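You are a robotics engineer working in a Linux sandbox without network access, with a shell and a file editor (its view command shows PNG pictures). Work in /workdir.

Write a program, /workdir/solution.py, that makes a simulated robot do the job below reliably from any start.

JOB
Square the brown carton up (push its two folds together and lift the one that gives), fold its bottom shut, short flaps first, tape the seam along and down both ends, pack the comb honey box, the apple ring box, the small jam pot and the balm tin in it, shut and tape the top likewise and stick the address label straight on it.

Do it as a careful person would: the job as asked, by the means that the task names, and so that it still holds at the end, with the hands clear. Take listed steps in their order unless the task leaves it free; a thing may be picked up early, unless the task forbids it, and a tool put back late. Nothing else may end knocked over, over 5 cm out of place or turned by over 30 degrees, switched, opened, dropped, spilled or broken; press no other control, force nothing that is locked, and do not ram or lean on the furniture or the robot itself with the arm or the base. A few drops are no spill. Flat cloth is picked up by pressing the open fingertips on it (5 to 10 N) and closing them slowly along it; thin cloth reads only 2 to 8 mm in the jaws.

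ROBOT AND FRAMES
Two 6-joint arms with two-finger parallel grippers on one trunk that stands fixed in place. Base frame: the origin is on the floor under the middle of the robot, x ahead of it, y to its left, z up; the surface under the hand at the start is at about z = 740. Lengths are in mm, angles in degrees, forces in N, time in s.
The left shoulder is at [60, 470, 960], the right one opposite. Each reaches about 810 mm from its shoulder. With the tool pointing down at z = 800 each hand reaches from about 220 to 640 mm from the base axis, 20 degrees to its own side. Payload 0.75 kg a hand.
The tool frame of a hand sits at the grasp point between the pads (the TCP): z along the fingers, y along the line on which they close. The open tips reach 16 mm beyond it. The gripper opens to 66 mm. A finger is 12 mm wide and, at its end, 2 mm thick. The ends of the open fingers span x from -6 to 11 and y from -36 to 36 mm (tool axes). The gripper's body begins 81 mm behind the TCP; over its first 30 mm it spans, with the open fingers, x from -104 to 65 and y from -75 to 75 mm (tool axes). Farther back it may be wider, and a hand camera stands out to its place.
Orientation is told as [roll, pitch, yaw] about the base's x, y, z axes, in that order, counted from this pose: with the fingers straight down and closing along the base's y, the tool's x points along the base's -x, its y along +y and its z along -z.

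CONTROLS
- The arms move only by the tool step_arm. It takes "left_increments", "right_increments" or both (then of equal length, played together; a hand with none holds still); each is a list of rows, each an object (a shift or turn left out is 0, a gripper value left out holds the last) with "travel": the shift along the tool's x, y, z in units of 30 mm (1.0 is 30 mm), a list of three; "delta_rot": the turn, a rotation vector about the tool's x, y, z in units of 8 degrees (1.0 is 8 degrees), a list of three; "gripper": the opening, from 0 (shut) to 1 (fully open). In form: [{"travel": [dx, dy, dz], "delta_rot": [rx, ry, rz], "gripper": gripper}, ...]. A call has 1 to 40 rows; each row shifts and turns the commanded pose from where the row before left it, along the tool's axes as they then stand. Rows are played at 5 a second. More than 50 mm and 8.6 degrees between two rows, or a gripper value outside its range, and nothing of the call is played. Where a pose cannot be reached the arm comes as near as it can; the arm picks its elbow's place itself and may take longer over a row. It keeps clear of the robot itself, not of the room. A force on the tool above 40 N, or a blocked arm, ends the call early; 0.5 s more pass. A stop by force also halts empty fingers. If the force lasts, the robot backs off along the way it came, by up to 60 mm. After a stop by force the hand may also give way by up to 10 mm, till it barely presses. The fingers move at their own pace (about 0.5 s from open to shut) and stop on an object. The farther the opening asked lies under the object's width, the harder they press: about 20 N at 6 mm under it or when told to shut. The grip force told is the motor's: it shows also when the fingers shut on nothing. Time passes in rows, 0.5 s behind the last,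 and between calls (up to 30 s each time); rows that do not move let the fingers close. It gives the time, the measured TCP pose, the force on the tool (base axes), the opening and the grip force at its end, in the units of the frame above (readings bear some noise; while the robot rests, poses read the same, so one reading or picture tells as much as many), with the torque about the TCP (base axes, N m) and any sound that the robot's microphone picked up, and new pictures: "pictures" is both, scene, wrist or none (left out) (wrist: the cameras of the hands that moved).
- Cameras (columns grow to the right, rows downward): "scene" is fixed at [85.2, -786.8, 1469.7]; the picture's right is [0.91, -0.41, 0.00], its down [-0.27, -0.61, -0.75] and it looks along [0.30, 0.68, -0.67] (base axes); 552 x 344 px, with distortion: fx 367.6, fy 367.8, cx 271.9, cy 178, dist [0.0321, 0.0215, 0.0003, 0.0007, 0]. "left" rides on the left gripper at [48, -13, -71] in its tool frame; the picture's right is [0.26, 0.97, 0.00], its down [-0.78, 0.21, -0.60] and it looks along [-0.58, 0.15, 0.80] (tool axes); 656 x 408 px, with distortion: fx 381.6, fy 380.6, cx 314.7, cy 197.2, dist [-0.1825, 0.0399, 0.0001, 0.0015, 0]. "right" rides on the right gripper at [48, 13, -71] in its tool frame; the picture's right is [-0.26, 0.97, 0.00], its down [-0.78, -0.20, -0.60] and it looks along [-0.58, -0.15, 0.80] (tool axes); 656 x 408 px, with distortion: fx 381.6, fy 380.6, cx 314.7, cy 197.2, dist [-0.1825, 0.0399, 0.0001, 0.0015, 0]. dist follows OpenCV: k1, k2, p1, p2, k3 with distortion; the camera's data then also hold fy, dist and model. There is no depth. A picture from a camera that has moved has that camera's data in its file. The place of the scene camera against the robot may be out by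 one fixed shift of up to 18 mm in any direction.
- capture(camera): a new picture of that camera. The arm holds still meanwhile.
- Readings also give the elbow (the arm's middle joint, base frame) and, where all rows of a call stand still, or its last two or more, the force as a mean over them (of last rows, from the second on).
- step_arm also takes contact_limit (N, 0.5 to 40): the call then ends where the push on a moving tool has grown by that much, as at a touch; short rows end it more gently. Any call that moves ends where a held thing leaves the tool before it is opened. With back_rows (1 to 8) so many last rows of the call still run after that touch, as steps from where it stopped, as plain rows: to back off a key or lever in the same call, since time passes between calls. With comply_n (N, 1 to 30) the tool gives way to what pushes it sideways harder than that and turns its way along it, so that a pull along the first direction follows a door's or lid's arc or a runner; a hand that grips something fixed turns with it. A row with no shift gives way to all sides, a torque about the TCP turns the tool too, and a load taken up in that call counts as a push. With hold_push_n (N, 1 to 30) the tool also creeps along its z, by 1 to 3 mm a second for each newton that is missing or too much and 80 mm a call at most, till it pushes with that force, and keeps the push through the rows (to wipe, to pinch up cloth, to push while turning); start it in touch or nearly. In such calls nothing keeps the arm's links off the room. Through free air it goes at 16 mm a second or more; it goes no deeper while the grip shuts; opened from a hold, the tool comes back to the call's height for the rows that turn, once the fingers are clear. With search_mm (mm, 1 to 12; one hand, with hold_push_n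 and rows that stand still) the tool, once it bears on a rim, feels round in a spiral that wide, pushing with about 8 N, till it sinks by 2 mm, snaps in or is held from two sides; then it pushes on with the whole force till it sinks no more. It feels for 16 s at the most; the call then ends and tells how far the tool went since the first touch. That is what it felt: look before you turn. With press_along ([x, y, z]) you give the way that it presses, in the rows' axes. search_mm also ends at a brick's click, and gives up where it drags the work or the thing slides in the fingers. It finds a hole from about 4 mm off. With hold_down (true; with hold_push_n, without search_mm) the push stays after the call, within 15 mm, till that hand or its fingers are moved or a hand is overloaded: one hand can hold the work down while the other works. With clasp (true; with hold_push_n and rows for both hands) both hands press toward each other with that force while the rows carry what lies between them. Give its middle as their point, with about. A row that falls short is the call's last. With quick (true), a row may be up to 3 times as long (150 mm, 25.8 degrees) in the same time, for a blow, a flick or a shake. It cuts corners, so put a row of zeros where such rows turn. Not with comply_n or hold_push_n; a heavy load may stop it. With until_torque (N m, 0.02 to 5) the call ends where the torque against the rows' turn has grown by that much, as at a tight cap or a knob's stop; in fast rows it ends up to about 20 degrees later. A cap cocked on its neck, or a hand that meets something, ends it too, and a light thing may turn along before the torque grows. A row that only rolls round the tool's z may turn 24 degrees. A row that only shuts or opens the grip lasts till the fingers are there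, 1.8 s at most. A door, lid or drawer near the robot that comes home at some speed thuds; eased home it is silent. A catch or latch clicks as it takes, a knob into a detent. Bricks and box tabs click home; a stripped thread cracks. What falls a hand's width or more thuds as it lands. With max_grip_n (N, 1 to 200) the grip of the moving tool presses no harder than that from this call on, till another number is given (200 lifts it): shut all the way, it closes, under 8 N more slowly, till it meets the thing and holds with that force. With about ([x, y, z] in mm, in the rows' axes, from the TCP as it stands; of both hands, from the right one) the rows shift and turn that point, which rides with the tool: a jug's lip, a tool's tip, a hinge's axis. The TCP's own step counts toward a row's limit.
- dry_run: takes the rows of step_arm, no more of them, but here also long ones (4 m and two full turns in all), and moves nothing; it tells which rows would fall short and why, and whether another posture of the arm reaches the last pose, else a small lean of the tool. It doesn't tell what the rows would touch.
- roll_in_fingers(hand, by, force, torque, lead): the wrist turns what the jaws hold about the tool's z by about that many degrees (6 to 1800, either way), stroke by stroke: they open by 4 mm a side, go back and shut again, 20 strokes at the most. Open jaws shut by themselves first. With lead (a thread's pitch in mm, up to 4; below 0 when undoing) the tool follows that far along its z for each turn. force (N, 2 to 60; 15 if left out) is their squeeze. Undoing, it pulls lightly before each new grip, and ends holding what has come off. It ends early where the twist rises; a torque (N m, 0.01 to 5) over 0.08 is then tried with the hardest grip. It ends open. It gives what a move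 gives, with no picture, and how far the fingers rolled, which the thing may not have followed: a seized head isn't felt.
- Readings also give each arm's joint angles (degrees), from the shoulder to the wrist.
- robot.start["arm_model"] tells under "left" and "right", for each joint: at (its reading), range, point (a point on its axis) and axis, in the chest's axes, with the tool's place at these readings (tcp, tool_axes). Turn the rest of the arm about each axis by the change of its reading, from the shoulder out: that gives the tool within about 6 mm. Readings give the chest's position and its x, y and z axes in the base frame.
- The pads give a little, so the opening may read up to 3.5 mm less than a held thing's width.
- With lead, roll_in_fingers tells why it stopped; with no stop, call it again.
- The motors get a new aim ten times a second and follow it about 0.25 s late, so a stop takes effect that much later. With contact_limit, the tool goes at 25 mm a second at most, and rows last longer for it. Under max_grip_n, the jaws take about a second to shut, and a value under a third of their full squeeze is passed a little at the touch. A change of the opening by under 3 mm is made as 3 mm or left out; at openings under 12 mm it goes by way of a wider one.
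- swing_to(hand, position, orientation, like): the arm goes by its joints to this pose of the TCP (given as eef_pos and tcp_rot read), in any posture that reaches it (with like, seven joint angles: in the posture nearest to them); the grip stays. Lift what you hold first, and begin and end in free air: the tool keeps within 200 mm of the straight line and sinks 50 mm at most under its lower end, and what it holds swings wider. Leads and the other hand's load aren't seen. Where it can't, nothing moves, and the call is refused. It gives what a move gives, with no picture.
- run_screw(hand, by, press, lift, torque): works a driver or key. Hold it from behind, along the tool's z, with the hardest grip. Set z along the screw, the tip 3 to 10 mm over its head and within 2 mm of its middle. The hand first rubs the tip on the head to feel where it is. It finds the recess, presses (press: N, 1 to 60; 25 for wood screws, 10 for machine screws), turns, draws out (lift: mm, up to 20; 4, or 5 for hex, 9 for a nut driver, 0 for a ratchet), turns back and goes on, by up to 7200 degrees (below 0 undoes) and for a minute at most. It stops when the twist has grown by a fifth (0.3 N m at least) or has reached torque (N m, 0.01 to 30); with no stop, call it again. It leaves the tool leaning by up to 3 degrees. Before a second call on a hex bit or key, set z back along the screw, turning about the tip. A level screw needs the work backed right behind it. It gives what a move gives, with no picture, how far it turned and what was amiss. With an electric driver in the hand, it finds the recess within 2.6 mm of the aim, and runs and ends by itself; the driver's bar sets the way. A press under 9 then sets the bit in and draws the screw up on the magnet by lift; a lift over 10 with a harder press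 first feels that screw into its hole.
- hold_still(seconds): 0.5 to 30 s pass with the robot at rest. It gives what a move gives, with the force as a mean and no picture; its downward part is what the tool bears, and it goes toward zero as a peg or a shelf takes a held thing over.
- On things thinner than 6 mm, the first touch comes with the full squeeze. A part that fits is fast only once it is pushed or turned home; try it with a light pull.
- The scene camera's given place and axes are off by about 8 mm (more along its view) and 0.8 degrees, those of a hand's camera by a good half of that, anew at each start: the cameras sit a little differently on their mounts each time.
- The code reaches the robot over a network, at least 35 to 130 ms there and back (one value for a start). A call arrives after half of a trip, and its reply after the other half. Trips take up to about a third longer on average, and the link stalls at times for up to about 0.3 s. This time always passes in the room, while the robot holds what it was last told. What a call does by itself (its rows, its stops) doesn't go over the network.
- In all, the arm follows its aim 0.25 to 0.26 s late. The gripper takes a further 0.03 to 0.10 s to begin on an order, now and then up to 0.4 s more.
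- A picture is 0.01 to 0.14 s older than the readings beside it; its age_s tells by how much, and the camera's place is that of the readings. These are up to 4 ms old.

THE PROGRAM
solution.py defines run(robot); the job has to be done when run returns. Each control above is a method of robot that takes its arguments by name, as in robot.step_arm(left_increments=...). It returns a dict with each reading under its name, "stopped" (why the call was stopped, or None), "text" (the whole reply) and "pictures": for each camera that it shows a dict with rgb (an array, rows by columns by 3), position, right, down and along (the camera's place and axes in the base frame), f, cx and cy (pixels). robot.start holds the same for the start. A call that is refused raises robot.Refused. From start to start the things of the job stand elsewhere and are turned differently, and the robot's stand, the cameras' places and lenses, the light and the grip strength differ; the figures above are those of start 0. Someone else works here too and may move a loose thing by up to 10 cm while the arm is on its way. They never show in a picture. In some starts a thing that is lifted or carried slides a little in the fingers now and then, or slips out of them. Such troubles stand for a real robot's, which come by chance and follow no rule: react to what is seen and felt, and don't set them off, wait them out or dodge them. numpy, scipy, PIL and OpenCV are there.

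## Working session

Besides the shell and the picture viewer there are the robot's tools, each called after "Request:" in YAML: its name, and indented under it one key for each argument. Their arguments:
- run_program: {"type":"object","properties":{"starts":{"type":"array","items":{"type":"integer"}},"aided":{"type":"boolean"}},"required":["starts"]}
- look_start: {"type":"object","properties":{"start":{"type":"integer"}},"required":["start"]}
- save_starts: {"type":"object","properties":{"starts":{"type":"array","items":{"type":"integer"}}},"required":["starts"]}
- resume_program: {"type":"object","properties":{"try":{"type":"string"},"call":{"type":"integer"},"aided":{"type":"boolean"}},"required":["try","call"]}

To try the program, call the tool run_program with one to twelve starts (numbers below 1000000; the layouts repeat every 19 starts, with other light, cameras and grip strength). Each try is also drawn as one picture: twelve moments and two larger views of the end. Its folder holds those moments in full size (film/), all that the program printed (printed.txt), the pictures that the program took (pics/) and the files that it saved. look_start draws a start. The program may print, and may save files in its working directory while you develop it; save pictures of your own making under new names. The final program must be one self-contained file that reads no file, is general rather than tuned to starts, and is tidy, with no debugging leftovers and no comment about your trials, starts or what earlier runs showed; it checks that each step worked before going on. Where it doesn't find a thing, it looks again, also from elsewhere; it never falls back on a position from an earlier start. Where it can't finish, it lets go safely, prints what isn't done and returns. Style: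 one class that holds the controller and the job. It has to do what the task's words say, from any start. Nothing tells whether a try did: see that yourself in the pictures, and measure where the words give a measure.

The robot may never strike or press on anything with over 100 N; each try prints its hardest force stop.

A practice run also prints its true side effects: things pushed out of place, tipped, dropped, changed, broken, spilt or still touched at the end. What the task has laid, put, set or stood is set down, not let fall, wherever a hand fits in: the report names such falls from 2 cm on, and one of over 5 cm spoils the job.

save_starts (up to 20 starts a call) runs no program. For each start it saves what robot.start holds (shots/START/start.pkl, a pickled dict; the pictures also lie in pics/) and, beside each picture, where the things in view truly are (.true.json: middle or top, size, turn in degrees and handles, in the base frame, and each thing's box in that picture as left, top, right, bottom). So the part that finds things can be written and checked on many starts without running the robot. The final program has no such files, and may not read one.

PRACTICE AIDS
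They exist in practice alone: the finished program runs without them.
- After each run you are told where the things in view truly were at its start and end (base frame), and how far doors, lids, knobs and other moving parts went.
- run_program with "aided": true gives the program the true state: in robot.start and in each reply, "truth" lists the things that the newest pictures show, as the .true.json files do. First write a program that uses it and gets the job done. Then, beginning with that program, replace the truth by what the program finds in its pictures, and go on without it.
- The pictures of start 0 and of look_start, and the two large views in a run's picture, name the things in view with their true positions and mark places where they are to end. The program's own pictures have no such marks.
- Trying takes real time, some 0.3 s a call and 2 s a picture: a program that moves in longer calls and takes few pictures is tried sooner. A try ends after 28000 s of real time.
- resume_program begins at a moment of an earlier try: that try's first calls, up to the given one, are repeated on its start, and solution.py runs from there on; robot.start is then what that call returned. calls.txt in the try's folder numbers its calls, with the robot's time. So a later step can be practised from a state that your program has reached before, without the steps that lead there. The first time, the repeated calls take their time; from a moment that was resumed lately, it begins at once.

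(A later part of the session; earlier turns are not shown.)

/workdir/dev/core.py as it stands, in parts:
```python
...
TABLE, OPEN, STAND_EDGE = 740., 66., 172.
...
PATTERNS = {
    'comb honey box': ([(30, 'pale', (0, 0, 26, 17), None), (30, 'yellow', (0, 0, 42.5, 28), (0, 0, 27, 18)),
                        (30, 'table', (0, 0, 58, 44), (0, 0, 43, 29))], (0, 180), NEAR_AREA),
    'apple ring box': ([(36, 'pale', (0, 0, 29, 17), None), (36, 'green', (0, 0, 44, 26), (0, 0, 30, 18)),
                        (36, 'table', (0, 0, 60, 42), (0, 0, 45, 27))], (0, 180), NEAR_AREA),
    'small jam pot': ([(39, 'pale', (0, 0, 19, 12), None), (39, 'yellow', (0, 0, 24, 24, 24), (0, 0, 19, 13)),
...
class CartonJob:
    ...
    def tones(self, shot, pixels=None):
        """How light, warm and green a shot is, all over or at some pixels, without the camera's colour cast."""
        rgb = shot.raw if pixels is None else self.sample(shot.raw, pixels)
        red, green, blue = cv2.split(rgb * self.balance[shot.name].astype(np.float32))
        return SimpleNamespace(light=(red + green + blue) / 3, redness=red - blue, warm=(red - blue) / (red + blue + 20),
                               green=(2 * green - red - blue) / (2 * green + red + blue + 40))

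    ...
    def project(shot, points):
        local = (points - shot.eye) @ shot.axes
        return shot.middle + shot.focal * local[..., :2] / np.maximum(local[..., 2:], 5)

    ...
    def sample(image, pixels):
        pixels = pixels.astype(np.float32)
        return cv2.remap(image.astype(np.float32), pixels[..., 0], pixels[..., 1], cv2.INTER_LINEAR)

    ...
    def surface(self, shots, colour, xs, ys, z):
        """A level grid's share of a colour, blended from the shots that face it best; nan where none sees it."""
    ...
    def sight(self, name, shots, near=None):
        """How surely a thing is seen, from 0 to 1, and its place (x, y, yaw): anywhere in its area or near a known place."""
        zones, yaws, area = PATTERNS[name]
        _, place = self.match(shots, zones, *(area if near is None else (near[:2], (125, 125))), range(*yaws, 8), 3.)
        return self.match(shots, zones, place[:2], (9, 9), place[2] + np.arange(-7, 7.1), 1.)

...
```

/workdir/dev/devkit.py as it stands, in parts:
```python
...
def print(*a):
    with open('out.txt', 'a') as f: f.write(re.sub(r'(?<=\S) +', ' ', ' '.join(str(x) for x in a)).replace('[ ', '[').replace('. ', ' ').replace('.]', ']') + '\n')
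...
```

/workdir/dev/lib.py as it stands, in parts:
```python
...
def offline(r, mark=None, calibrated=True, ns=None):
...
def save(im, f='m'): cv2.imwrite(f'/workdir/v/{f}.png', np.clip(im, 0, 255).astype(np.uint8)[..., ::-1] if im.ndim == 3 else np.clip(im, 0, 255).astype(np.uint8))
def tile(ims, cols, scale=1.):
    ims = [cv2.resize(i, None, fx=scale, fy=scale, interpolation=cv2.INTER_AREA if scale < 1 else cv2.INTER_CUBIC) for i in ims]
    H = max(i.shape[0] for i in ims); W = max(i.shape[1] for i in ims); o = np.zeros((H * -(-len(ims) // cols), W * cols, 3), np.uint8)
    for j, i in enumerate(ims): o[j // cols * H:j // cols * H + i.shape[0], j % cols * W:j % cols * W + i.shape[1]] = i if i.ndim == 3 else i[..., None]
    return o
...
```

```bash
cd /workdir; cat src/e_survey.py src/c_camera.py; ls runs/080_start133; grep "find" runs/079_start133/out.txt | head
```

```text
    # ---------------------------------------------------------------- finding things

    def survey(self):
        """Look at the table from many sides. Gives the shots."""
        shots = []
        for index, (left, right) in enumerate(zip(SURVEY['left'], SURVEY['right'])):
            scene = index in (1, 7)
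            self.move_joints(left, right, opening=OPEN, rest=2, pictures='both' if scene else 'wrist')
            shots += [self.shot(name) for name in HANDS + ('scene',) * scene]
        return shots

    def surface(self, shots, colour, xs, ys, z):
        """A level grid's share of a colour, blended from the shots that face it best; nan where none sees it."""
        spots = np.stack(np.meshgrid(xs, ys, [z], indexing='ij'), axis=-1)[:, :, 0]
        total, weights = np.zeros((2, len(xs), len(ys)), np.float32)
        for shot in shots:
            pixels, height = self.project(shot, spots), max(shot.eye[2] - z, 1)
            weight = self.sample(shot.seen, pixels) * (height ** 2 / ((spots - shot.eye) ** 2).sum(axis=2)) ** 3 * (300 / height) ** 2
            if weight.any():
                total += weight * COLOURS[colour](self.tones(shot, pixels))
                weights += weight
        return np.where(weights > 1e-3, total / np.maximum(weights, 1e-3), np.nan)

    def match(self, shots, zones, middle, reach, yaws, step):
        """Where a pattern fits best, seen from above: a score from 0 to 1, and x, y and yaw.

        Each zone of the pattern has a height, a colour, a box that it fills and a box that it leaves out.
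        """
        half = int(max(np.hypot(*(np.abs(zone[2][:2]) + zone[2][2:4])) for zone in zones) / step) + 1
        xs, ys = (centre + step * np.arange(-int(far / step) - half, int(far / step) + half + 1) for centre, far in zip(middle, reach))
        views = [np.nan_to_num(self.surface(shots, colour, xs, ys, TABLE + height), nan=.25) for height, colour, _, _ in zones]
        cells = np.stack(np.meshgrid(*[np.arange(-half, half + 1.) * step] * 2, indexing='ij'), axis=-1)
        best = -1., None
        for yaw in yaws:
            local, score = cells @ turn(Z, yaw)[:2, :2], 1.
            for view, (_, _, fills, spares) in zip(views, zones):
                mask = ramp(beyond(local, *fills), step / 2, -step / 2) * (ramp(beyond(local, *spares), -step / 2, step / 2) if spares else 1)
                score = score * np.maximum(cv2.matchTemplate(view, (mask / mask.sum()).astype(np.float32), cv2.TM_CCORR), .01)
            i, j = np.unravel_index(score.argmax(), score.shape)
            if score[i, j] > best[0]:
                best = float(score[i, j]), vec(xs[half + i], ys[half + j], yaw)
        return best[0] ** (1 / len(zones)), best[1]

    def sight(self, name, shots, near=None):
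        """How surely a thing is seen, from 0 to 1, and its place (x, y, yaw): anywhere in its area or near a known place."""
        zones, yaws, area = PATTERNS[name]
        _, place = self.match(shots, zones, *(area if near is None else (near[:2], (125, 125))), range(*yaws, 8), 3.)
        return self.match(shots, zones, place[:2], (9, 9), place[2] + np.arange(-7, 7.1), 1.)

    def find(self, name, shots, near=None):
        """The place of a thing; None if it isn't seen."""
        score, place = self.sight(name, shots, near)
        return place if score > .5 else None

    def find_table(self, shots):
        """The outline of the table's top."""
        share = self.surface(shots, 'table', np.arange(100, 1000, 5.), np.arange(-1000, 600, 5.), TABLE)
        patches = cv2.morphologyEx((np.nan_to_num(share) > .5).astype(np.uint8), cv2.MORPH_OPEN, np.ones((7, 7)))
        return cv2.convexHull((np.argwhere(patches) * 5 + (100, -1000)).astype(np.float32))

    def on_table(self, place):
        """How far a place is from the table's edge; below zero beyond it."""
        return cv2.pointPolygonTest(self.table, (float(place[0]), float(place[1])), True)

    @staticmethod
    def solids(name, place):
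        """The boxes that a thing fills at a place."""
        if name in GOODS:
            length, width, height = GOODS[name]
            parts = [block((-length / 2, length / 2), (-width / 2, width / 2), (0, height))]
        elif name == 'tape gun':
            parts = [block((-17, 93), (-48, 63), (0, 60)), block((93, 154), (-63, 5), (0, 58)), block((-154, -17), (-30, -4), (0, 49))]
        elif name == 'label feeder':
            parts = [block((-33, 86), (-61, 61), (0, 76)), block((-57, -33), (-38, 38), (70, 78))]
        else:
            parts = [vec(107, 0, 132) + block((-20, 0), (-215, 215), (-160, 165)) @ turn(Y, 33).T]
        return [vec(*place[:2], TABLE) + part @ turn(Z, place[2]).T for part in parts]

    def note(self, name, place):
        self.places[name] = vec(*place)
        self.things[name] = self.solids(name, place)

    def view(self, hand, target, heading, elevation, distance):
        """Take a hand's camera to where it sees a target from about this side and height. Gives its shots: one, or none."""
        here, partner, options = self.goal[hand] + self.offset[hand], HANDS[hand == 'left'], []
        other, obstacles = self.arm_balls(partner, self.goal[partner] + self.offset[partner], self.opening(partner)), self.obstacles()
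        for swing, rise, far, roll in itertools.product((0, 25, -25, 50, -50), (0, 12, -12, 25), (1, .8, 1.2), range(0, 360, 30)):
            looking = turn(Z, heading + swing) @ turn(Y, -elevation - rise) @ frame(-X, x=Y)
            axes = looking @ turn(Z, roll) @ turn(X, -8) @ self.mount[hand][1].T
            q = inverse(hand, target - looking[:, 2] * distance * far - axes @ self.mount[hand][0], axes)
            if joint_margin(q) > 10:
                options.append((abs(swing) + 1.5 * abs(rise) + 90 * abs(far - 1) + .2 * np.abs((q - here) * JOINT_WEIGHT).sum(), tuple(q)))
        roomy = (q for _, q in sorted(options) if self.room(vec(*q), self.arm_balls(hand, q, OPEN), obstacles, other) > 18)
        for q in itertools.islice(roomy, 4):
            try:
                self.travel(hand, *forward(hand, q), None if self.load[hand] else OPEN, rest=2, pictures='wrist')
                return [self.shot(hand)]
            except RuntimeError:
                continue
        return []

    def view_from_above(self, spot, heading=180):
        """A steep look at a spot on the table, with the free hand on its side."""
        hand = min(HANDS, key=lambda hand: np.linalg.norm(shoulder(hand)[:2] - spot[:2]) + 2000 * bool(self.load[hand]))
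        return self.view(hand, vec(*spot[:2], TABLE + 40), heading, 68, 320)

    def search(self, name, shots=(), look=None):
        """Find and note a thing: in the given shots, else in new ones of its last place, else all over the table. Gives the shots."""
        last, shots, look = self.places.get(name), list(shots), look or name
        place = self.find(look, shots, last) if shots else None
        for heading in () if last is None else (180, 90, -90):
            if place is None:
                shots = (shots if heading != 180 else []) + self.view_from_above(last, heading)
                place = self.find(look, shots, last)
        for spot in itertools.product((350, 560), (300, 50, -200, -450, -700)[::1 if name in GOODS else -1]):
            if place is None:
                shots = self.view_from_above(spot) + self.look('scene')
                place = self.find(look, shots)
        if place is None:
            raise RuntimeError(f'the {name} is nowhere to be seen')
        self.renote(name, place)
        return shots

    def renote(self, name, place):
        """Note a new sighting; a good that looks alike from several sides keeps the turn that is nearest to its last."""
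        if name in GOODS and name in self.places:
            last = self.places[name][2]
            place[2] = last + (wrap(place[2] - last, 180) if GOODS[name][0] > GOODS[name][1] else 0)
        self.note(name, place)

    def still_there(self, name, hand):
        """Look at a thing just before taking it. False if it isn't where the hand was going."""
        last, shots = self.places[name], self.look(hand, *['scene'] * (name == 'label feeder'))
        score, place = self.sight(name, shots, last)
        if score <= .6:
            score, place = self.match(shots, PATTERNS[name][0], last[:2], (30, 30), last[2:], 2.)
        near = score > .3 and np.linalg.norm(place[:2] - last[:2]) < (10 if score > .6 else 14)
        if near and score > .6:
            self.renote(name, place)
        return near and abs(wrap(self.places[name][2] - last[2])) < 8 or self.found_unmoved(name, hand, last)

    def found_unmoved(self, name, hand, last):
        """Take a better look at a thing that seems to have moved. True, with the hand back in place, if it hasn't."""
        (position, axes), opening = self.goal_pose(hand), self.opening(hand)
        self.shift(hand, 60 * Z)
        self.search(name)
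        if np.linalg.norm(self.places[name][:2] - last[:2]) > 5 or abs(wrap(self.places[name][2] - last[2])) > 4:
            return False
        self.park(HANDS[hand == 'left'])
        self.travel(hand, position + 60 * Z, axes, min(opening, OPEN))
        self.shift(hand, -60 * Z, speed=90, rest=1)
        return True

    # ---------------------------------------------------------------- keeping track of the carton

    @staticmethod
    def shape(middle, axes, square, flaps):
        return SimpleNamespace(middle=middle, axes=axes, square=square, flaps=np.array(flaps, float))

    def lying(self, x, y, yaw, square):
        """The open carton lying on its front wall, whose middle is at x and y."""
        middle = vec(x, y, TABLE + 3.5) + turn(Z, yaw) @ vec(cos(square), 0, sin(square)) * WIDTH / 2
        return self.shape(middle, turn(Z, yaw), square, np.zeros((2, 4)))

    def changed(self, **changes):
        return self.shape(**{**vars(self.carton), **changes})

    def with_flaps(self, front, right, back, left):
        return self.changed(flaps=[(front, right, back, left), self.carton.flaps[1]])

    def note_carton(self, carton):
        self.carton = carton
        self.things['carton'] = self.carton_solids(**vars(carton))

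    def carton_yaw(self):
        return np.degrees(np.arctan2(self.carton.axes[1, 0], self.carton.axes[0, 0]))

    def rough_shift(self, shots, carton):
        """The shift and turn of a carton that put the most of it on card and the least on the bare table."""
        middle, spots = carton.middle, np.array(self.carton_solids(**vars(carton)))
        spots = np.vstack([.9 * spots + .1 * spots.mean(axis=1, keepdims=True), (spots + spots[:, [2, 3, 6, 7, 0, 1, 4, 5]]) / 2]).reshape(-1, 3)
        shifts = np.array(list(itertools.product(range(-120, 121, 12), range(-120, 121, 12), [0])))
        votes = [cv2.GaussianBlur(((card - 1.5 * table) * shot.seen).astype(np.float32), (0, 0), 3)
                 for shot in shots for card, table, _ in [self.card_on_table(shot)]]
        best = -np.inf, None
        for spin in range(-30, 31, 6):
            points = middle + (spots - middle) @ turn(Z, spin).T + shifts[:, None]
            score = sum(self.sample(vote, self.project(shot, points)).mean(axis=1) for shot, vote in zip(shots, votes))
            score = score - np.linalg.norm(shifts, axis=1) / 900 - abs(spin) / 300
            best = max(best, (score.max(), (*shifts[score.argmax(), :2], spin)), key=lambda option: option[0])
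        return vec(*best[1])

    def fit_carton(self, shots, guess):
        """Fit a guess of the carton to the shots: how many spots of its outline agree, how many are in view, and the carton."""
        def shape(numbers):
            height = TABLE + 3.5 + WIDTH / 2 * sin(numbers[3]) if guess.axes[2, 2] > .5 else guess.middle[2]
            return self.shape(vec(*numbers[:2], height), turn(Z, numbers[2]) @ guess.axes, numbers[3], numbers[4:].reshape(2, 4))

        shut = guess.flaps > 85
        start = np.r_[guess.middle[:2], 0, guess.square, guess.flaps.ravel()]
        spread = np.r_[30, 30, 10, .5 if shut.any() or guess.square < 5 else 12, np.where(shut, .5, [[14], [5]]).ravel()]
        numbers, agree, in_view = max((self.fit(shots, lambda numbers: self.carton_solids(**vars(shape(numbers))), start + np.pad(shift, (0, 9)),
                                                spread, self.card_on_anything, (28, 18, 10, 5, 3))
                                       for shift in (np.zeros(3), self.rough_shift(shots, guess))), key=lambda result: result[1])
        return agree, in_view, shape(np.r_[numbers[:4], np.where(shut.ravel(), 90, np.minimum(numbers[4:], 84))])

    def recognise(self, shots, enough, or_else=()):
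        """Note how the shots show the carton: about as expected, or else. False if too little of its outline fits."""
        agree, in_view, carton = max((self.fit_carton(shots, guess) for guess in (self.carton, *or_else)), key=lambda fit: fit[0])
        if agree > enough * max(in_view, 100):
            self.note_carton(carton)
        return self.carton is carton

    def locate(self, *hands, or_else=()):
        """Look at the carton with all cameras, those of these hands taken to a good view, and note how it is. Gives the shots."""
        shots = []
        for elevation, enough in ((52, .5), (72, .36)):
            for hand in hands:
                shots += self.view(hand, self.carton.middle + 20 * Z, 105 if hand == 'left' else -105, elevation, 430)
            shots += self.look('scene', *(hand for hand in HANDS if hand not in hands))
            if self.recognise(shots, enough, or_else):
                return shots
        raise RuntimeError('the carton is not as it should be')

    def carton_moved(self):
        """Look at the carton just before touching it. True if it isn't where the hands were going."""
        old = self.carton
        agree, in_view, new = self.fit_carton(self.look('scene', *HANDS), old)
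        if agree > .4 * in_view and np.abs(np.array(self.carton_solids(**vars(new))) - self.things['carton'])[::3].max() < 8:
            return False
        self.locate(*HANDS)
        return True

    # ---------------------------------------------------------------- cameras

    @staticmethod
    def picture_axes(picture):
        u, _, vt = np.linalg.svd(np.column_stack([picture['right'], picture['down'], picture['along']]))
        return u @ vt

    def look(self, *names):
        """New shots from the named cameras, with the arms at rest."""
        hands = [name for name in names if name in HANDS]
        if hands:
            self.play({hand: [(self.goal[hand], None)] for hand in hands}, pictures='both' if 'scene' in names else 'wrist')
        else:
            self.reading.update(self.robot.capture(camera='scene'))
        return [self.shot(name) for name in names]

    def shot(self, name):
        """The newest picture of a camera, with what is needed to place it."""
        return self.develop(name, self.reading['pictures'][name], {hand: self.read_joints(hand) for hand in HANDS},
                            {hand: self.opening(hand) for hand in HANDS})

    def develop(self, name, picture, joints, openings):
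        """Take the lens distortion out of a picture."""
        height, width = picture['rgb'].shape[:2]
        size = (width, height) if name == 'scene' else (width + 100, height + 60)
        shot = SimpleNamespace(name=name, joints=joints, openings=openings, focal=picture['f'], middle=vec(*size) / 2,
                               given=(vec(*picture['position']), self.picture_axes(picture)))
        lens = np.array([[picture['f'], 0, picture['cx']], [0, picture['fy'], picture['cy']], [0, 0, 1]])
        pinhole = np.array([[shot.focal, 0, shot.middle[0]], [0, shot.focal, shot.middle[1]], [0, 0, 1]])
        columns, rows = cv2.initUndistortRectifyMap(lens, vec(*picture['dist']), None, pinhole, size, cv2.CV_32FC1)
        shot.inside = (columns > 1) & (columns < width - 2) & (rows > 1) & (rows < height - 2)
        shot.raw = cv2.GaussianBlur(cv2.remap(picture['rgb'].astype(np.uint8), columns, rows, cv2.INTER_LINEAR), (0, 0), .6)
        shot.seen = self.unhidden(self.place(shot))
        return shot

    def tones(self, shot, pixels=None):
        """How light, warm and green a shot is, all over or at some pixels, without the camera's colour cast."""
        rgb = shot.raw if pixels is None else self.sample(shot.raw, pixels)
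        red, green, blue = cv2.split(rgb * self.balance[shot.name].astype(np.float32))
        return SimpleNamespace(light=(red + green + blue) / 3, redness=red - blue, warm=(red - blue) / (red + blue + 20),
                               green=(2 * green - red - blue) / (2 * green + red + blue + 40))

    def balance_colours(self, shots):
        """Set a camera's gains so that the table, the bluest large area before the robot, always has the same hue."""
        grid = np.stack(np.meshgrid(np.arange(260, 560, 6.), np.arange(-550, 300, 6.), [TABLE]), axis=-1)[:, :, 0]
        colours = np.vstack([self.sample(shot.raw, self.project(shot, grid))[self.sample(shot.seen, self.project(shot, grid)) > .99]
                             for shot in shots])
        colours = colours[(colours.mean(axis=1) > 50) & (colours.max(axis=1) < 250)]
        if len(colours) > 300:
            colours = colours[np.argsort(colours[:, 0] / colours[:, 2])]
            table = np.median(colours[len(colours) // 20:len(colours) // 3], axis=0)
            self.balance[shots[0].name] = np.clip(vec(.87, 1, 1.14) * table[1] / table, .85, 1.15)

    def place(self, shot):
        """Give a shot its camera's true place."""
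        error = self.mount_error[shot.name]
        if shot.name == 'scene':
            shot.eye, shot.axes = shot.given[0] + error[:3], turn(error[3:], 1) @ shot.given[1]
        else:
            position, axes = forward(shot.name, shot.joints[shot.name] + self.offset[shot.name])
            shot.eye = position + axes @ (self.mount[shot.name][0] + error[:3])
            shot.axes = axes @ turn(error[3:], 1) @ self.mount[shot.name][1]
        return shot

    @staticmethod
    def project(shot, points):
        local = (points - shot.eye) @ shot.axes
        return shot.middle + shot.focal * local[..., :2] / np.maximum(local[..., 2:], 5)

    @staticmethod
    def on_plane(shot, pixels, point, normal=Z):
        """Where the rays through these pixels meet a plane."""
        flat = (np.asarray(pixels, float) - shot.middle) / shot.focal
        rays = np.concatenate([flat, np.ones_like(flat[..., :1])], axis=-1) @ shot.axes.T
        return shot.eye + rays * ((point - shot.eye) @ normal / (rays @ normal))[..., None]

    @staticmethod
    def sample(image, pixels):
        pixels = pixels.astype(np.float32)
        return cv2.remap(image.astype(np.float32), pixels[..., 0], pixels[..., 1], cv2.INTER_LINEAR)

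    def outline(self, shot, solids):
        """The pixels that convex solids cover."""
        mask = np.zeros(shot.inside.shape, np.uint8)
        for solid in solids:
            depth = (solid - shot.eye) @ shot.axes[:, 2] - 12
            front, behind = solid[depth > 0], solid[depth <= 0]
            if len(front):
                share = depth[depth > 0, None] / (depth[depth > 0, None] - depth[None, depth <= 0])
                cut = (front[:, None] + share[..., None] * (behind[None] - front[:, None])).reshape(-1, 3)
                pixels = self.project(shot, np.vstack([front, cut]))
                cv2.fillConvexPoly(mask, cv2.convexHull(np.round(pixels * 4).astype(np.int32)), 1, shift=2)
        return mask
c000_left.png
c000_right.png
c000_scene.png
c003_left.png
c003_right.png
c004_left.png
c004_right.png
c004_scene.png
c005_left.png
c005_right.png
c006_left.png
c006_right.png
c007_left.png
c007_right.png
c008_left.png
c008_right.png
c009_left.png
c009_right.png
c010_left.png
c010_right.png
c010_scene.png
c011_left.png
c011_right.png
c012_left.png
c012_right.png
c013_left.png
c013_right.png
c014_left.png
c014_right.png
c015_left.png
c016_scene.png
c017_left.png
c018_scene.png
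c019_right.png
c020_scene.png
c021_right.png
c022_scene.png
c023_right.png
c024_scene.png
c025_left.png
c026_scene.png
c027_left.png
c028_scene.png
c029_right.png
c030_scene.png
c031_right.png
c032_scene.png
c033_right.png
c034_scene.png
calls.txt
film
film.png
log.pkl
out.txt
pics
printed.txt
solution.py
  #14 find small jam pot 0.49 [256 132 91] err [0 0 0]
  #16 find small jam pot 0.51 [256 135 92] err [0 3 0]
  #16 find comb honey box 0.52 [298 0 83] err [0 1 -1]
  #110 find tape gun 0.49 [444 -573 -125] err [42 50 44]
  #161 find tape gun 0.49 [452 -573 -124] err [43 50 45]
  #211 find tape gun 0.50 [463 -644 107] err [48 -19 -84]
  #295 find comb honey box 0.49 [376 46 93] err [-5 -4 10]
  #297 find comb honey box 0.41 [377 47 90] err [-4 -3 7]
  #298 find comb honey box 0.54 [379 51 87] err [-2 1 4]
  #301 find comb honey box 0.47 [382 49 84] err [1 -1 1]
```

```bash
cd /workdir/dev; cat lib.py; ls t*.py | tr '\n' ' '; grep -l "sight(" t*.py | tr '\n' ' '; cat ../runs/080_start42/out.txt | head -20 | cut -c1-250
```

```text
from core import *
import pickle, glob, sys, time
np.set_printoptions(precision=1, suppress=True, linewidth=220)
def rundir(r): return sorted(glob.glob(f'/workdir/runs/{r}'))[-1]
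def load(r): return pickle.load(open(rundir(r) + '/log.pkl', 'rb'))
def RPY(*a): return Rotation.from_euler('xyz', a, degrees=True).as_matrix() @ TOOL_DOWN
def offline(r, mark=None, calibrated=True, ns=None):
    D = load(r); s = CartonJob.__new__(CartonJob); s.mount = D['mount']; s.balance = D.get('balance') or {h: np.ones(3) for h in HANDS + ('scene',)}
    if mark: s.__dict__.update(pickle.loads(D['marks'][mark]))
    s.offset = D['offset'] if calibrated else {h: np.zeros(6) for h in HANDS}
    s.mount_error = D['mount_error'] if calibrated else {h: np.zeros(6) for h in HANDS + ('scene',)}
    shots = []
    for x in D['shots']:
        if ns is not None and x['n'] not in ns: continue
        if 'args' not in x:
            x['args'] = (x['name'], dict(rgb=x['rgb'], f=x['focal'][0], fy=x['focal'][1], cx=x['middle'][0], cy=x['middle'][1], dist=x['dist'], position=x['given'][0], right=x['given'][1][:, 0], down=x['given'][1][:, 1], along=x['given'][1][:, 2]), x['joints'], x['openings'])
        if x['args'][1]['rgb'] is None: x['args'][1]['rgb'] = cv2.imread(f"{rundir(r)}/c{x['n']:03d}_{x['args'][0]}.png")[..., ::-1]
        sh = s.develop(*x['args']); sh.n = x['n']; sh.T = x['T']; shots.append(sh)
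    return s, shots, D
def save(im, f='m'): cv2.imwrite(f'/workdir/v/{f}.png', np.clip(im, 0, 255).astype(np.uint8)[..., ::-1] if im.ndim == 3 else np.clip(im, 0, 255).astype(np.uint8))
def tile(ims, cols, scale=1.):
    ims = [cv2.resize(i, None, fx=scale, fy=scale, interpolation=cv2.INTER_AREA if scale < 1 else cv2.INTER_CUBIC) for i in ims]
    H = max(i.shape[0] for i in ims); W = max(i.shape[1] for i in ims); o = np.zeros((H * -(-len(ims) // cols), W * cols, 3), np.uint8)
    for j, i in enumerate(ims): o[j // cols * H:j // cols * H + i.shape[0], j % cols * W:j % cols * W + i.shape[1]] = i if i.ndim == 3 else i[..., None]
    return o
def rq(rep, h):
    r = vec(*rep[h + '_joint angles'])[[0, 1, 3, 4, 5, 6]]; return inverse(h, vec(*rep[h + '_eef_pos']), RPY(*rep[h + '_tcp_rot']), r)
def draw(s, sh, solids, col=(255, 0, 255)):
    im = sh.raw.copy()
    if hasattr(sh, 'seen'): im[~sh.seen] //= 2
    for so in solids:
        cs, _ = cv2.findContours(s.outline(sh, [so]), cv2.RETR_EXTERNAL, cv2.CHAIN_APPROX_SIMPLE); cv2.drawContours(im, cs, -1, col, 1)
    cv2.putText(im, f'{sh.n} {sh.name}', (5, 20), 0, .7, (255, 255, 0), 2); return im
t1.py t10.py t11.py t12.py t13.py t14.py t15.py t16.py t17.py t18.py t19.py t2.py t20.py t21.py t22.py t23.py t24.py t25.py t26.py t27.py t28.py t29.py t3.py t30.py t31.py t32.py t33.py t34.py t35.py t36.py t37.py t38.py t39.py t4.py t40.py t41.py t42.py t43.py t44.py t45.py t46.py t47.py t48.py t49.py t5.py t50.py t51.py t52.py t53.py t54.py t55.py t56.py t57.py t58.py t59.py t6.py t60.py t61.py t62.py t63.py t64.py t65.py t66.py t67.py t68.py t69.py t7.py t70.py t71.py t72.py t73.py t74.py t75.py t76.py t77.py t78.py t79.py t8.py t80.py t81.py t82.py t83.py t84.py t85.py t86.py t87.py t88.py t89.py t9.py t90.py t91.py tg.py tl.py top.py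 t43.py t54.py t80.py flat [349.2 -29.5 -79.7]
  #16 find tape gun 0.54 [415 -434 17] err [-2 1 2]
  #26 find tape gun 0.81 [405 -607 16] err [-5 1 -0]
== lay_gun_ready #26 99s cpu27
#50 146s L[327 104 756] e[0 -1 1] F[-2 3 1] g30 R[421 -292 905] e[0 0 0] F[-3 -2 -3] g30 STOP stopped in row 14 (right hand): the arm was blocked (hand on something outside); the commanded pose is now the
#55 carton [373 -108] y-78 sq2 74/325 405/428 407/430
== open_up #55 159s cpu32
#80 carton [397 -112] y-74 sq71 285/305 106/335 84/402
== open_up2 #80 220s cpu37
  #87 stood g 2.7
#93 carton [394 -234] y-69 sq111 216/246
#96 carton [363 -186] y-69 sq98 191/252
#102 carton [365 -191] y-69 sq93 287/353
== set_upright #102 284s cpu39
== square_carton #102 284s cpu39
== set_upright2 #102 284s cpu39
#110 carton [363 -191] y-69 sq90 283/355 [1 48 1 49] true[0 47 1 47 0 0 0 0]
  shut_flaps room 5 [-27, 0]
#134 carton [363 -190] y-69 sq90 311/395 207/403 253/373 [52 90 51 90] true[51 87 51 87 -1 0 2 0]
== fold_flaps #134 372s cpu42
```

```bash
cd /workdir/dev; rm -f ../v/m.png; cat > t92.py <<'EOF'
from lib import *
s, shots, D = offline('080_start133')
print(s.balance)
ims = []
sv = [x for x in shots if x.n <= 14]
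for name, p in (('small jam pot', (256, 133)), ('comb honey box', (297, 0)), ('balm tin', (340, 172)), ('apple ring box', (447, 192))):
    zones = PATTERNS[name][0]; xs, ys = p[0] + np.arange(-70, 70, .5), p[1] + np.arange(-70, 70, .5)
    spots = np.stack(np.meshgrid(xs, ys, [TABLE + zones[0][0]], indexing='ij'), axis=-1)[:, :, 0]
    best = sorted(sv, key=lambda sh: -(s.sample(sh.seen, s.project(sh, spots)).mean() * (sh.eye[2] - 780) ** 2 / ((spots[140, 140] - sh.eye) ** 2).sum()))[0]
    ims.append(s.sample(best.raw, s.project(best, spots)))
    t = s.tones(best, s.project(best, spots)); print(name, best.name, best.n, [(f'{t.light[140 + a, 140 + b]:.0f} {t.warm[140 + a, 140 + b]:.2f} {t.green[140 + a, 140 + b]:.3f}') for a, b in ((0, 0), (10, 10), (36, 0), (44, 0), (0, 44), (75, 0), (0, 110))])
    for h, c, _, _ in zones: ims.append(255 * np.nan_to_num(s.surface(sv, c, xs, ys, TABLE + h)))
    print(s.sight(name, sv))
save(tile(ims, 4, .8))
EOF
python3 t92.py
```

```text
{'left': array([1.1, 1. , 0.9]), 'right': array([1.1, 1. , 0.9]), 'scene': array([1.1, 1. , 0.9])}
small jam pot left 4 ['159 0.03 -0.015', '233 0.10 -0.001', '112 0.49 0.053', '89 0.37 0.030', '153 0.36 0.061', '122 -0.11 -0.004', '132 -0.11 -0.004']
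(0.4888240837952174, array([256., 133.,  91.]))
comb honey box left 11 ['221 0.10 0.000', '160 0.03 -0.015', '200 0.21 0.028', '173 0.40 0.075', '223 0.09 -0.001', '70 -0.10 -0.000', '109 -0.10 -0.006']
(0.5241829639145141, array([298.,   1.,  83.]))
balm tin left 4 ['229 0.08 -0.008', '235 0.09 0.000', '221 0.08 -0.008', '106 -0.31 -0.044', '124 -0.30 -0.032', '114 -0.14 -0.004', '134 -0.13 -0.001']
(0.6688974985027715, array([340., 173.,  12.]))
apple ring box left 3 ['248 0.09 0.001', '217 0.06 -0.008', '249 0.09 0.000', '248 0.09 0.000', '125 0.07 0.141', '116 0.06 0.189', '139 -0.14 0.004']
(0.6124033233949816, array([445., 193., 154.]))
```

View /workdir/v/m.png

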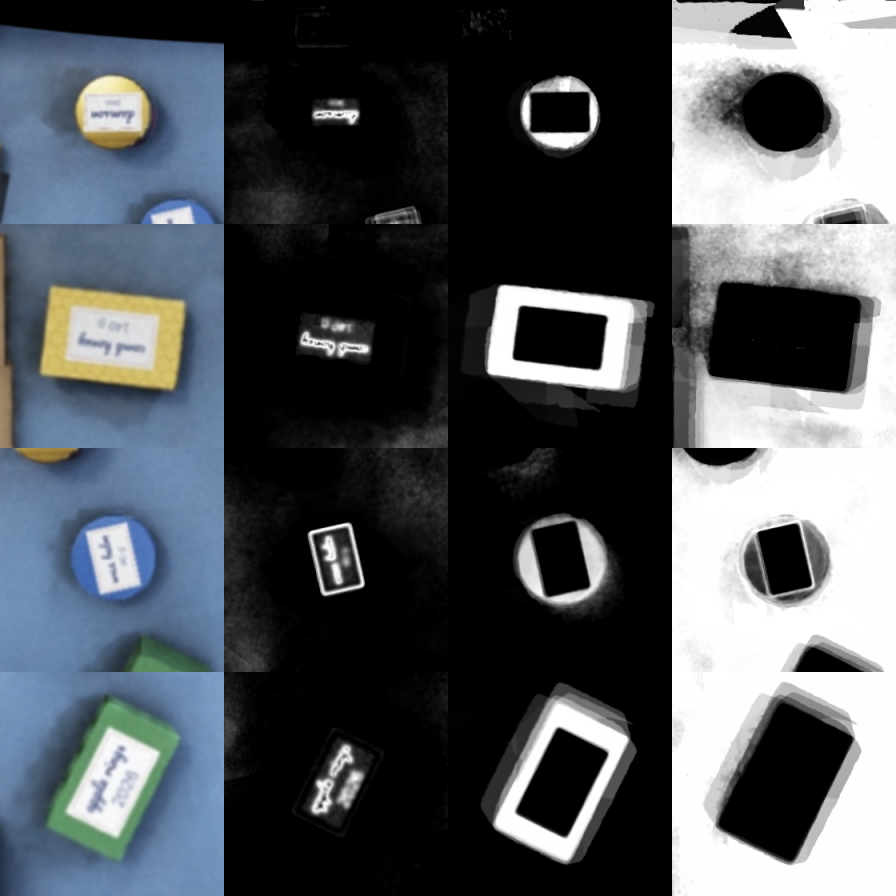

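```bash
cd /workdir/dev; cat > t93.py <<'EOF'
import os; os.environ['OMP_NUM_THREADS'] = '1'
from lib import *
from multiprocessing import Pool
runs = {}
for d in sorted(glob.glob('/workdir/runs/0[5-8]*_start*')):
    if os.path.exists(d + '/log.pkl') and os.path.exists(d + '/c004_left.png') and os.path.exists(d + '/c014_left.png'): runs[int(d.split('start')[-1].split('_')[0])] = os.path.basename(d)
def one(r):
    cv2.setNumThreads(1)
    try: s, shots, D = offline(r, ns=range(3, 15))
    except Exception as e: return f'{r} {e}'
    T = {}
    for sh in shots: T.update(sh.T)
    o = f'{r[-8:]} b' + ' '.join(f'{s.balance[h][0]:.2f}/{s.balance[h][2]:.2f}' for h in ('left', 'right', 'scene'))
    sc = {n: s.sight(n, shots) for n in ('small jam pot', 'comb honey box', 'balm tin', 'apple ring box', 'label feeder', 'tape gun', 'leaflet')}
    for n, h, r_ in (('label feeder', 75, 25), ('apple ring box', 36, 14)):
        p = sc[n][1]; spots = np.stack(np.meshgrid(p[0] + np.arange(-r_, r_), p[1] + np.arange(-r_, r_), [TABLE + h], indexing='ij'), axis=-1)[:, :, 0]; W = []
        for sh in shots:
            px = s.project(sh, spots)
            if s.sample(sh.seen, px).min() > .99 and sh.name != 'scene':
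                t = s.tones(sh, px); m = t.light >= np.percentile(t.light, 60); W.append((np.median(t.light[m]), np.median(t.warm[m]), np.median(t.green[m])))
        W = np.array(W); o += f' | {np.median(W[:, 0]):.0f} w{100 * W[:, 1].min():.0f}..{100 * W[:, 1].max():.0f} g{100 * np.median(W[:, 2]):.0f}' if len(W) else ' | -'
    return o + ' | ' + ' '.join(f'{100 * v[0]:.0f}' for v in sc.values())
if __name__ == '__main__':
    print(len(runs))
    for o in Pool(2).imap(one, list(runs.values())): print(o, flush=True)
EOF
time python3 t93.py
```

```text
54
_start10 b0.93/1.02 0.89/1.03 0.97/1.03 | 245 w-5..-3 g1 | 238 w-5..-1 g1 | 66 75 94 91 91 79 69
_start13 b0.98/1.03 0.96/1.07 0.96/1.06 | 238 w-2..-2 g-0 | 227 w-2..-0 g0 | 81 91 94 94 94 83 89
_start17 b0.95/1.03 0.97/1.02 0.97/1.01 | 251 w-4..-2 g0 | 241 w-4..2 g1 | 69 79 88 88 93 89 86
7_start2 b0.95/1.02 0.97/1.03 0.95/1.03 | 252 w-4..-1 g0 | 232 w-3..2 g0 | 67 78 86 85 92 85 90
8_start7 b0.97/1.05 0.98/1.02 0.99/1.02 | 257 w-4..-2 g-1 | 255 w-4..-2 g-0 | 81 85 92 90 93 84 87
_start11 b0.97/1.04 0.98/1.04 0.98/1.05 | 232 w-3..-2 g-0 | 236 w-3..1 g-0 | 85 79 72 91 92 77 90
_start16 b1.01/0.95 1.03/0.95 1.02/0.95 | 243 w3..4 g0 | 234 w3..4 g1 | 81 77 69 84 93 93 80
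8_start8 b0.97/1.00 1.01/0.97 1.01/0.98 | 248 w-2..2 g0 | 247 w-2..4 g1 | 76 85 88 87 95 89 90
_start19 b0.98/1.03 0.98/1.02 0.99/1.03 | 249 w-3..-1 g-0 | 248 w-3..1 g0 | 67 86 83 91 91 90 89
_start20 b0.97/1.02 0.98/1.01 0.96/1.03 | 240 w-2..1 g0 | 246 w-2..2 g0 | 84 84 80 87 94 91 90
_start22 b1.02/0.98 1.03/1.02 0.99/1.02 | 198 w3..3 g-1 | 238 w2..4 g-0 | 69 78 66 84 91 91 71
_start26 b0.96/1.03 0.95/1.03 0.96/1.02 | 254 w-4..-3 g0 | 253 w-4..-2 g0 | 81 85 93 92 92 88 84
_start27 b0.97/1.01 1.02/0.98 1.03/0.98 | 251 w-2..1 g1 | 246 w-2..1 g0 | 83 89 91 89 95 90 92
_start29 b0.99/1.04 0.99/1.04 0.99/1.02 | 257 w-3..-3 g-1 | 254 w-3..-2 g-0 | 73 90 88 92 93 82 69
_start33 b1.00/0.98 1.00/0.98 0.94/1.03 | 253 w1..3 g1 | 252 w1..3 g1 | 76 84 90 87 91 85 85
_start34 b0.94/1.01 0.98/0.99 1.12/0.93 | 246 w-3..-0 g1 | 231 w-3..2 g1 | 77 76 81 76 93 92 89
_start35 b0.93/1.10 0.94/1.08 0.95/1.08 | 244 w-6..-1 g0 | 242 w-7..3 g0 | 80 65 55 83 93 92 82
_start36 b0.99/0.98 1.00/0.98 0.97/1.01 | 248 w0..1 g1 | 250 w1..2 g1 | 77 79 92 86 94 91 83
_start38 b0.94/1.02 0.94/1.02 0.96/1.00 | 244 w-2..-1 g1 | 237 w-1..4 g1 | 65 76 83 89 93 91 86
_start39 b1.04/0.98 1.01/1.00 0.97/1.01 | 249 w-0..3 g-0 | 255 w-0..3 g-0 | 82 88 80 89 94 90 89
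_start40 b0.94/1.04 0.95/1.03 0.96/1.04 | 246 w-3..-1 g0 | 239 w-2..2 g1 | 74 83 88 91 92 87 90
_start41 b0.99/0.98 1.01/0.97 0.99/1.01 | 238 w0..2 g0 | 229 w2..4 g1 | 74 74 73 86 93 91 74
_start42 b0.98/1.01 1.04/0.98 0.97/1.13 | 240 w-1..0 g0 | 232 w-0..2 g0 | 87 90 94 92 95 85 89
_start45 b0.89/1.09 0.95/1.06 0.94/1.05 | 253 w-10..-5 g0 | 252 w-10..-2 g0 | 69 51 72 73 79 88 84
_start48 b1.01/0.96 1.00/0.99 1.02/1.01 | 236 w0..1 g0 | 227 w-0..2 g0 | 68 82 95 89 94 81 66
_start50 b0.98/0.99 1.02/0.96 0.99/0.97 | 231 w1..3 g0 | 225 w1..2 g0 | 75 79 89 90 94 84 87
_start52 b1.00/0.99 0.99/1.00 0.99/1.00 | 244 w-1..1 g0 | 253 w-0..2 g0 | 81 84 91 88 92 89 88
_start53 b0.98/1.03 1.07/0.98 1.00/1.01 | 249 w0..3 g1 | 249 w-1..4 g1 | 83 87 87 86 93 92 87
_start54 b1.03/0.97 1.02/0.97 1.08/0.94 | 227 w3..5 g-0 | 225 w3..6 g0 | 76 72 59 83 93 93 76
_start55 b1.10/0.93 1.09/0.95 1.04/0.95 | 245 w4..8 g-0 | 241 w4..7 g0 | 64 71 88 81 92 89 77
_start59 b0.98/1.05 0.99/1.03 0.97/1.09 | 229 w-3..-0 g0 | 214 w-2..1 g0 | 72 82 89 88 93 87 85
_start60 b0.98/0.96 1.05/0.93 1.01/0.98 | 243 w4..5 g1 | 238 w4..6 g1 | 67 73 64 83 93 91 70
_start68 b0.95/1.05 0.99/1.02 1.01/1.02 | 255 w-5..-1 g-0 | 240 w-4..-0 g-0 | 80 88 77 92 94 83 90
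_start69 b1.06/0.93 1.01/0.98 1.00/0.97 | 251 w1..6 g0 | 254 w2..6 g0 | 64 75 88 84 93 83 87
_start71 b0.95/1.02 0.96/1.04 0.93/1.04 | 252 w-3..-0 g1 | 252 w-3..1 g1 | 80 85 91 89 91 84 87
_start72 b0.99/0.99 1.02/0.99 0.99/1.00 | 240 w0..3 g0 | 229 w1..4 g0 | 81 85 84 85 93 92 85
_start73 b0.92/1.04 0.99/1.00 0.97/1.01 | 245 w-3..1 g0 | 233 w-4..3 g1 | 85 80 69 86 94 92 81
_start74 b0.98/0.97 1.02/0.95 1.01/0.94 | 232 w2..4 g1 | 233 w3..4 g1 | 72 81 91 87 94 91 82
start114 b0.99/0.98 1.06/0.94 1.09/0.94 | 219 w2..6 g0 | 235 w3..5 g0 | 66 83 84 91 92 92 88
start119 b1.02/0.99 1.02/0.98 1.02/1.00 | 256 w1..2 g-0 | 254 w1..2 g-0 | 82 82 91 84 93 89 88
start120 b1.00/1.01 1.00/1.00 1.04/0.98 | 255 w-1..2 g-0 | 255 w-1..3 g-0 | 56 86 61 93 92 91 85
start122 b1.05/0.99 0.92/1.10 0.95/1.06 | 231 w-6..-4 g0 | 213 w-6..-3 g0 | 75 81 86 85 94 87 92
start123 b1.02/0.98 1.04/0.99 1.02/1.01 | 237 w1..2 g-0 | 221 w1..2 g-0 | 78 90 88 91 93 88 90
start124 b0.98/1.00 0.97/1.01 0.97/1.03 | 252 w-1..-1 g0 | 253 w-1..-0 g0 | 68 87 96 89 95 81 67
start132 b0.94/1.05 0.99/1.03 0.97/1.05 | 241 w-5..-2 g-0 | 233 w-5..1 g0 | 83 85 74 84 94 90 89
start133 b1.10/0.90 1.13/0.91 1.06/0.91 | 231 w8..10 g-0 | 224 w8..9 g-0 | 49 52 67 61 72 93 70
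start136 b1.09/0.93 1.08/0.91 1.09/0.93 | 231 w7..7 g-1 | 226 w7..9 g-0 | 54 54 63 66 78 91 60
start137 b0.96/1.02 0.98/1.00 0.96/1.01 | 247 w-3..-1 g1 | 245 w-3..1 g1 | 88 88 94 91 95 81 90
start138 b0.96/1.02 0.97/1.01 0.96/1.01 | 227 w-1..0 g0 | 225 w-1..4 g1 | 78 83 87 85 94 87 86
start139 b0.98/1.01 1.01/1.00 1.00/1.01 | 237 w-0..2 g0 | 227 w1..3 g0 | 59 84 59 93 93 91 86
start141 b0.92/1.07 0.91/1.07 0.93/1.04 | 253 w-8..-7 g0 | 251 w-7..-5 g1 | 74 78 87 82 94 87 91
start142 b0.96/0.98 1.05/0.92 1.02/0.93 | 236 w2..5 g1 | 216 w1..6 g1 | 81 88 91 88 92 91 83
start143 b0.95/1.03 0.94/1.02 1.04/0.98 | 248 w-4..-1 g1 | 235 w-3..-0 g0 | 69 86 96 90 94 82 66
start144 b1.02/0.98 0.97/1.00 1.00/0.98 | 248 w2..2 g0 | 230 w2..4 g1 | 86 82 78 91 92 75 86
real	7m47.365s
user	13m57.070s
sys	0m27.938s
```

```bash
cd /workdir/dev; rm -f ../v/m.png; cat > t94.py <<'EOF'
from lib import *
ims = []
for r, name in (('*_start120', 'small jam pot'), ('*_start139', 'small jam pot'), ('*_start120', 'balm tin'), ('*_start35', 'balm tin'), ('*_start54', 'balm tin'), ('*_start45', 'comb honey box'), ('*_start55', 'small jam pot'), ('*_start22', 'balm tin')):
    import os
    r = os.path.basename([d for d in sorted(glob.glob('/workdir/runs/' + r)) if os.path.exists(d + '/log.pkl') and os.path.exists(d + '/c014_left.png') and os.path.exists(d + '/c004_left.png')][-1])
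    s, sv, D = offline(r, ns=range(3, 15)); sc, p = s.sight(name, sv)
    zones = PATTERNS[name][0]; xs, ys = p[0] + np.arange(-56, 56, .5), p[1] + np.arange(-56, 56, .5)
    spots = np.stack(np.meshgrid(xs, ys, [TABLE + zones[0][0]], indexing='ij'), axis=-1)[:, :, 0]
    best = sorted(sv, key=lambda sh: -(s.sample(sh.seen, s.project(sh, spots)).mean() * (sh.eye[2] - 780) ** 2 / ((spots[112, 112] - sh.eye) ** 2).sum()))[0]
    im = s.sample(best.raw, s.project(best, spots)).astype(np.uint8); cv2.putText(im, f'{r[-3:]} {sc:.2f}', (5, 18), 0, .6, (255, 255, 0), 2); ims.append(im)
    t = s.tones(best, s.project(best, spots)); print(r, name, best.name, best.n, [(f'{t.light[112 + a, 112 + b]:.0f} {t.warm[112 + a, 112 + b]:.2f} {t.green[112 + a, 112 + b]:.3f}') for a, b in ((10, 10), (44, 0), (-44, 0), (0, 44), (0, -44), (75, 0), (0, 100))])
    for h, c, _, _ in zones: ims.append(255 * np.nan_to_num(s.surface(sv, c, xs, ys, TABLE + h)))
save(tile(ims, 8, .7))
EOF
time python3 t94.py
```

```text
073_start120 small jam pot left 11 ['246 -0.00 -0.004', '230 0.10 0.042', '184 0.08 0.009', '167 0.08 0.018', '251 0.01 0.006', '107 -0.08 -0.014', '151 -0.05 -0.001']
080_start139 small jam pot left 11 ['205 0.00 0.001', '154 0.16 0.048', '193 0.03 0.007', '151 0.10 0.022', '207 0.03 0.014', '95 -0.09 -0.008', '114 -0.05 -0.003']
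073_start120 balm tin scene 4 ['222 0.01 -0.002', '166 -0.12 -0.015', '194 -0.03 -0.012', '113 -0.28 -0.038', '139 -0.22 -0.030', '164 -0.12 0.002', '157 -0.10 -0.003']
059_start35 balm tin left 14 ['245 -0.03 0.006', '139 -0.17 -0.031', '246 -0.03 0.008', '194 -0.12 -0.023', '205 -0.09 -0.020', '173 -0.08 -0.006', '175 -0.08 -0.004']
065_start54 balm tin left 14 ['222 -0.02 -0.007', '76 -0.27 -0.038', '251 0.03 0.000', '84 -0.33 -0.073', '239 0.01 -0.003', '185 -0.07 0.000', '176 -0.07 -0.003']
065_start45 comb honey box left 11 ['252 -0.10 0.003', '233 0.00 0.059', '233 0.02 0.064', '251 -0.10 0.005', '253 -0.10 0.005', '133 -0.07 -0.011', '193 -0.10 -0.004']
065_start55 small jam pot left 4 ['234 0.04 0.000', '88 0.31 0.034', '238 0.06 0.013', '141 0.37 0.064', '159 0.27 0.059', '137 -0.11 -0.001', '141 -0.12 0.000']
059_start22 balm tin scene 10 ['215 0.01 -0.005', '133 -0.19 -0.027', '169 -0.13 -0.024', '82 -0.25 -0.043', '232 -0.00 -0.004', '153 -0.11 -0.004', '152 -0.11 -0.004']
real	0m13.947s
user	0m14.868s
sys	0m0.590s
```

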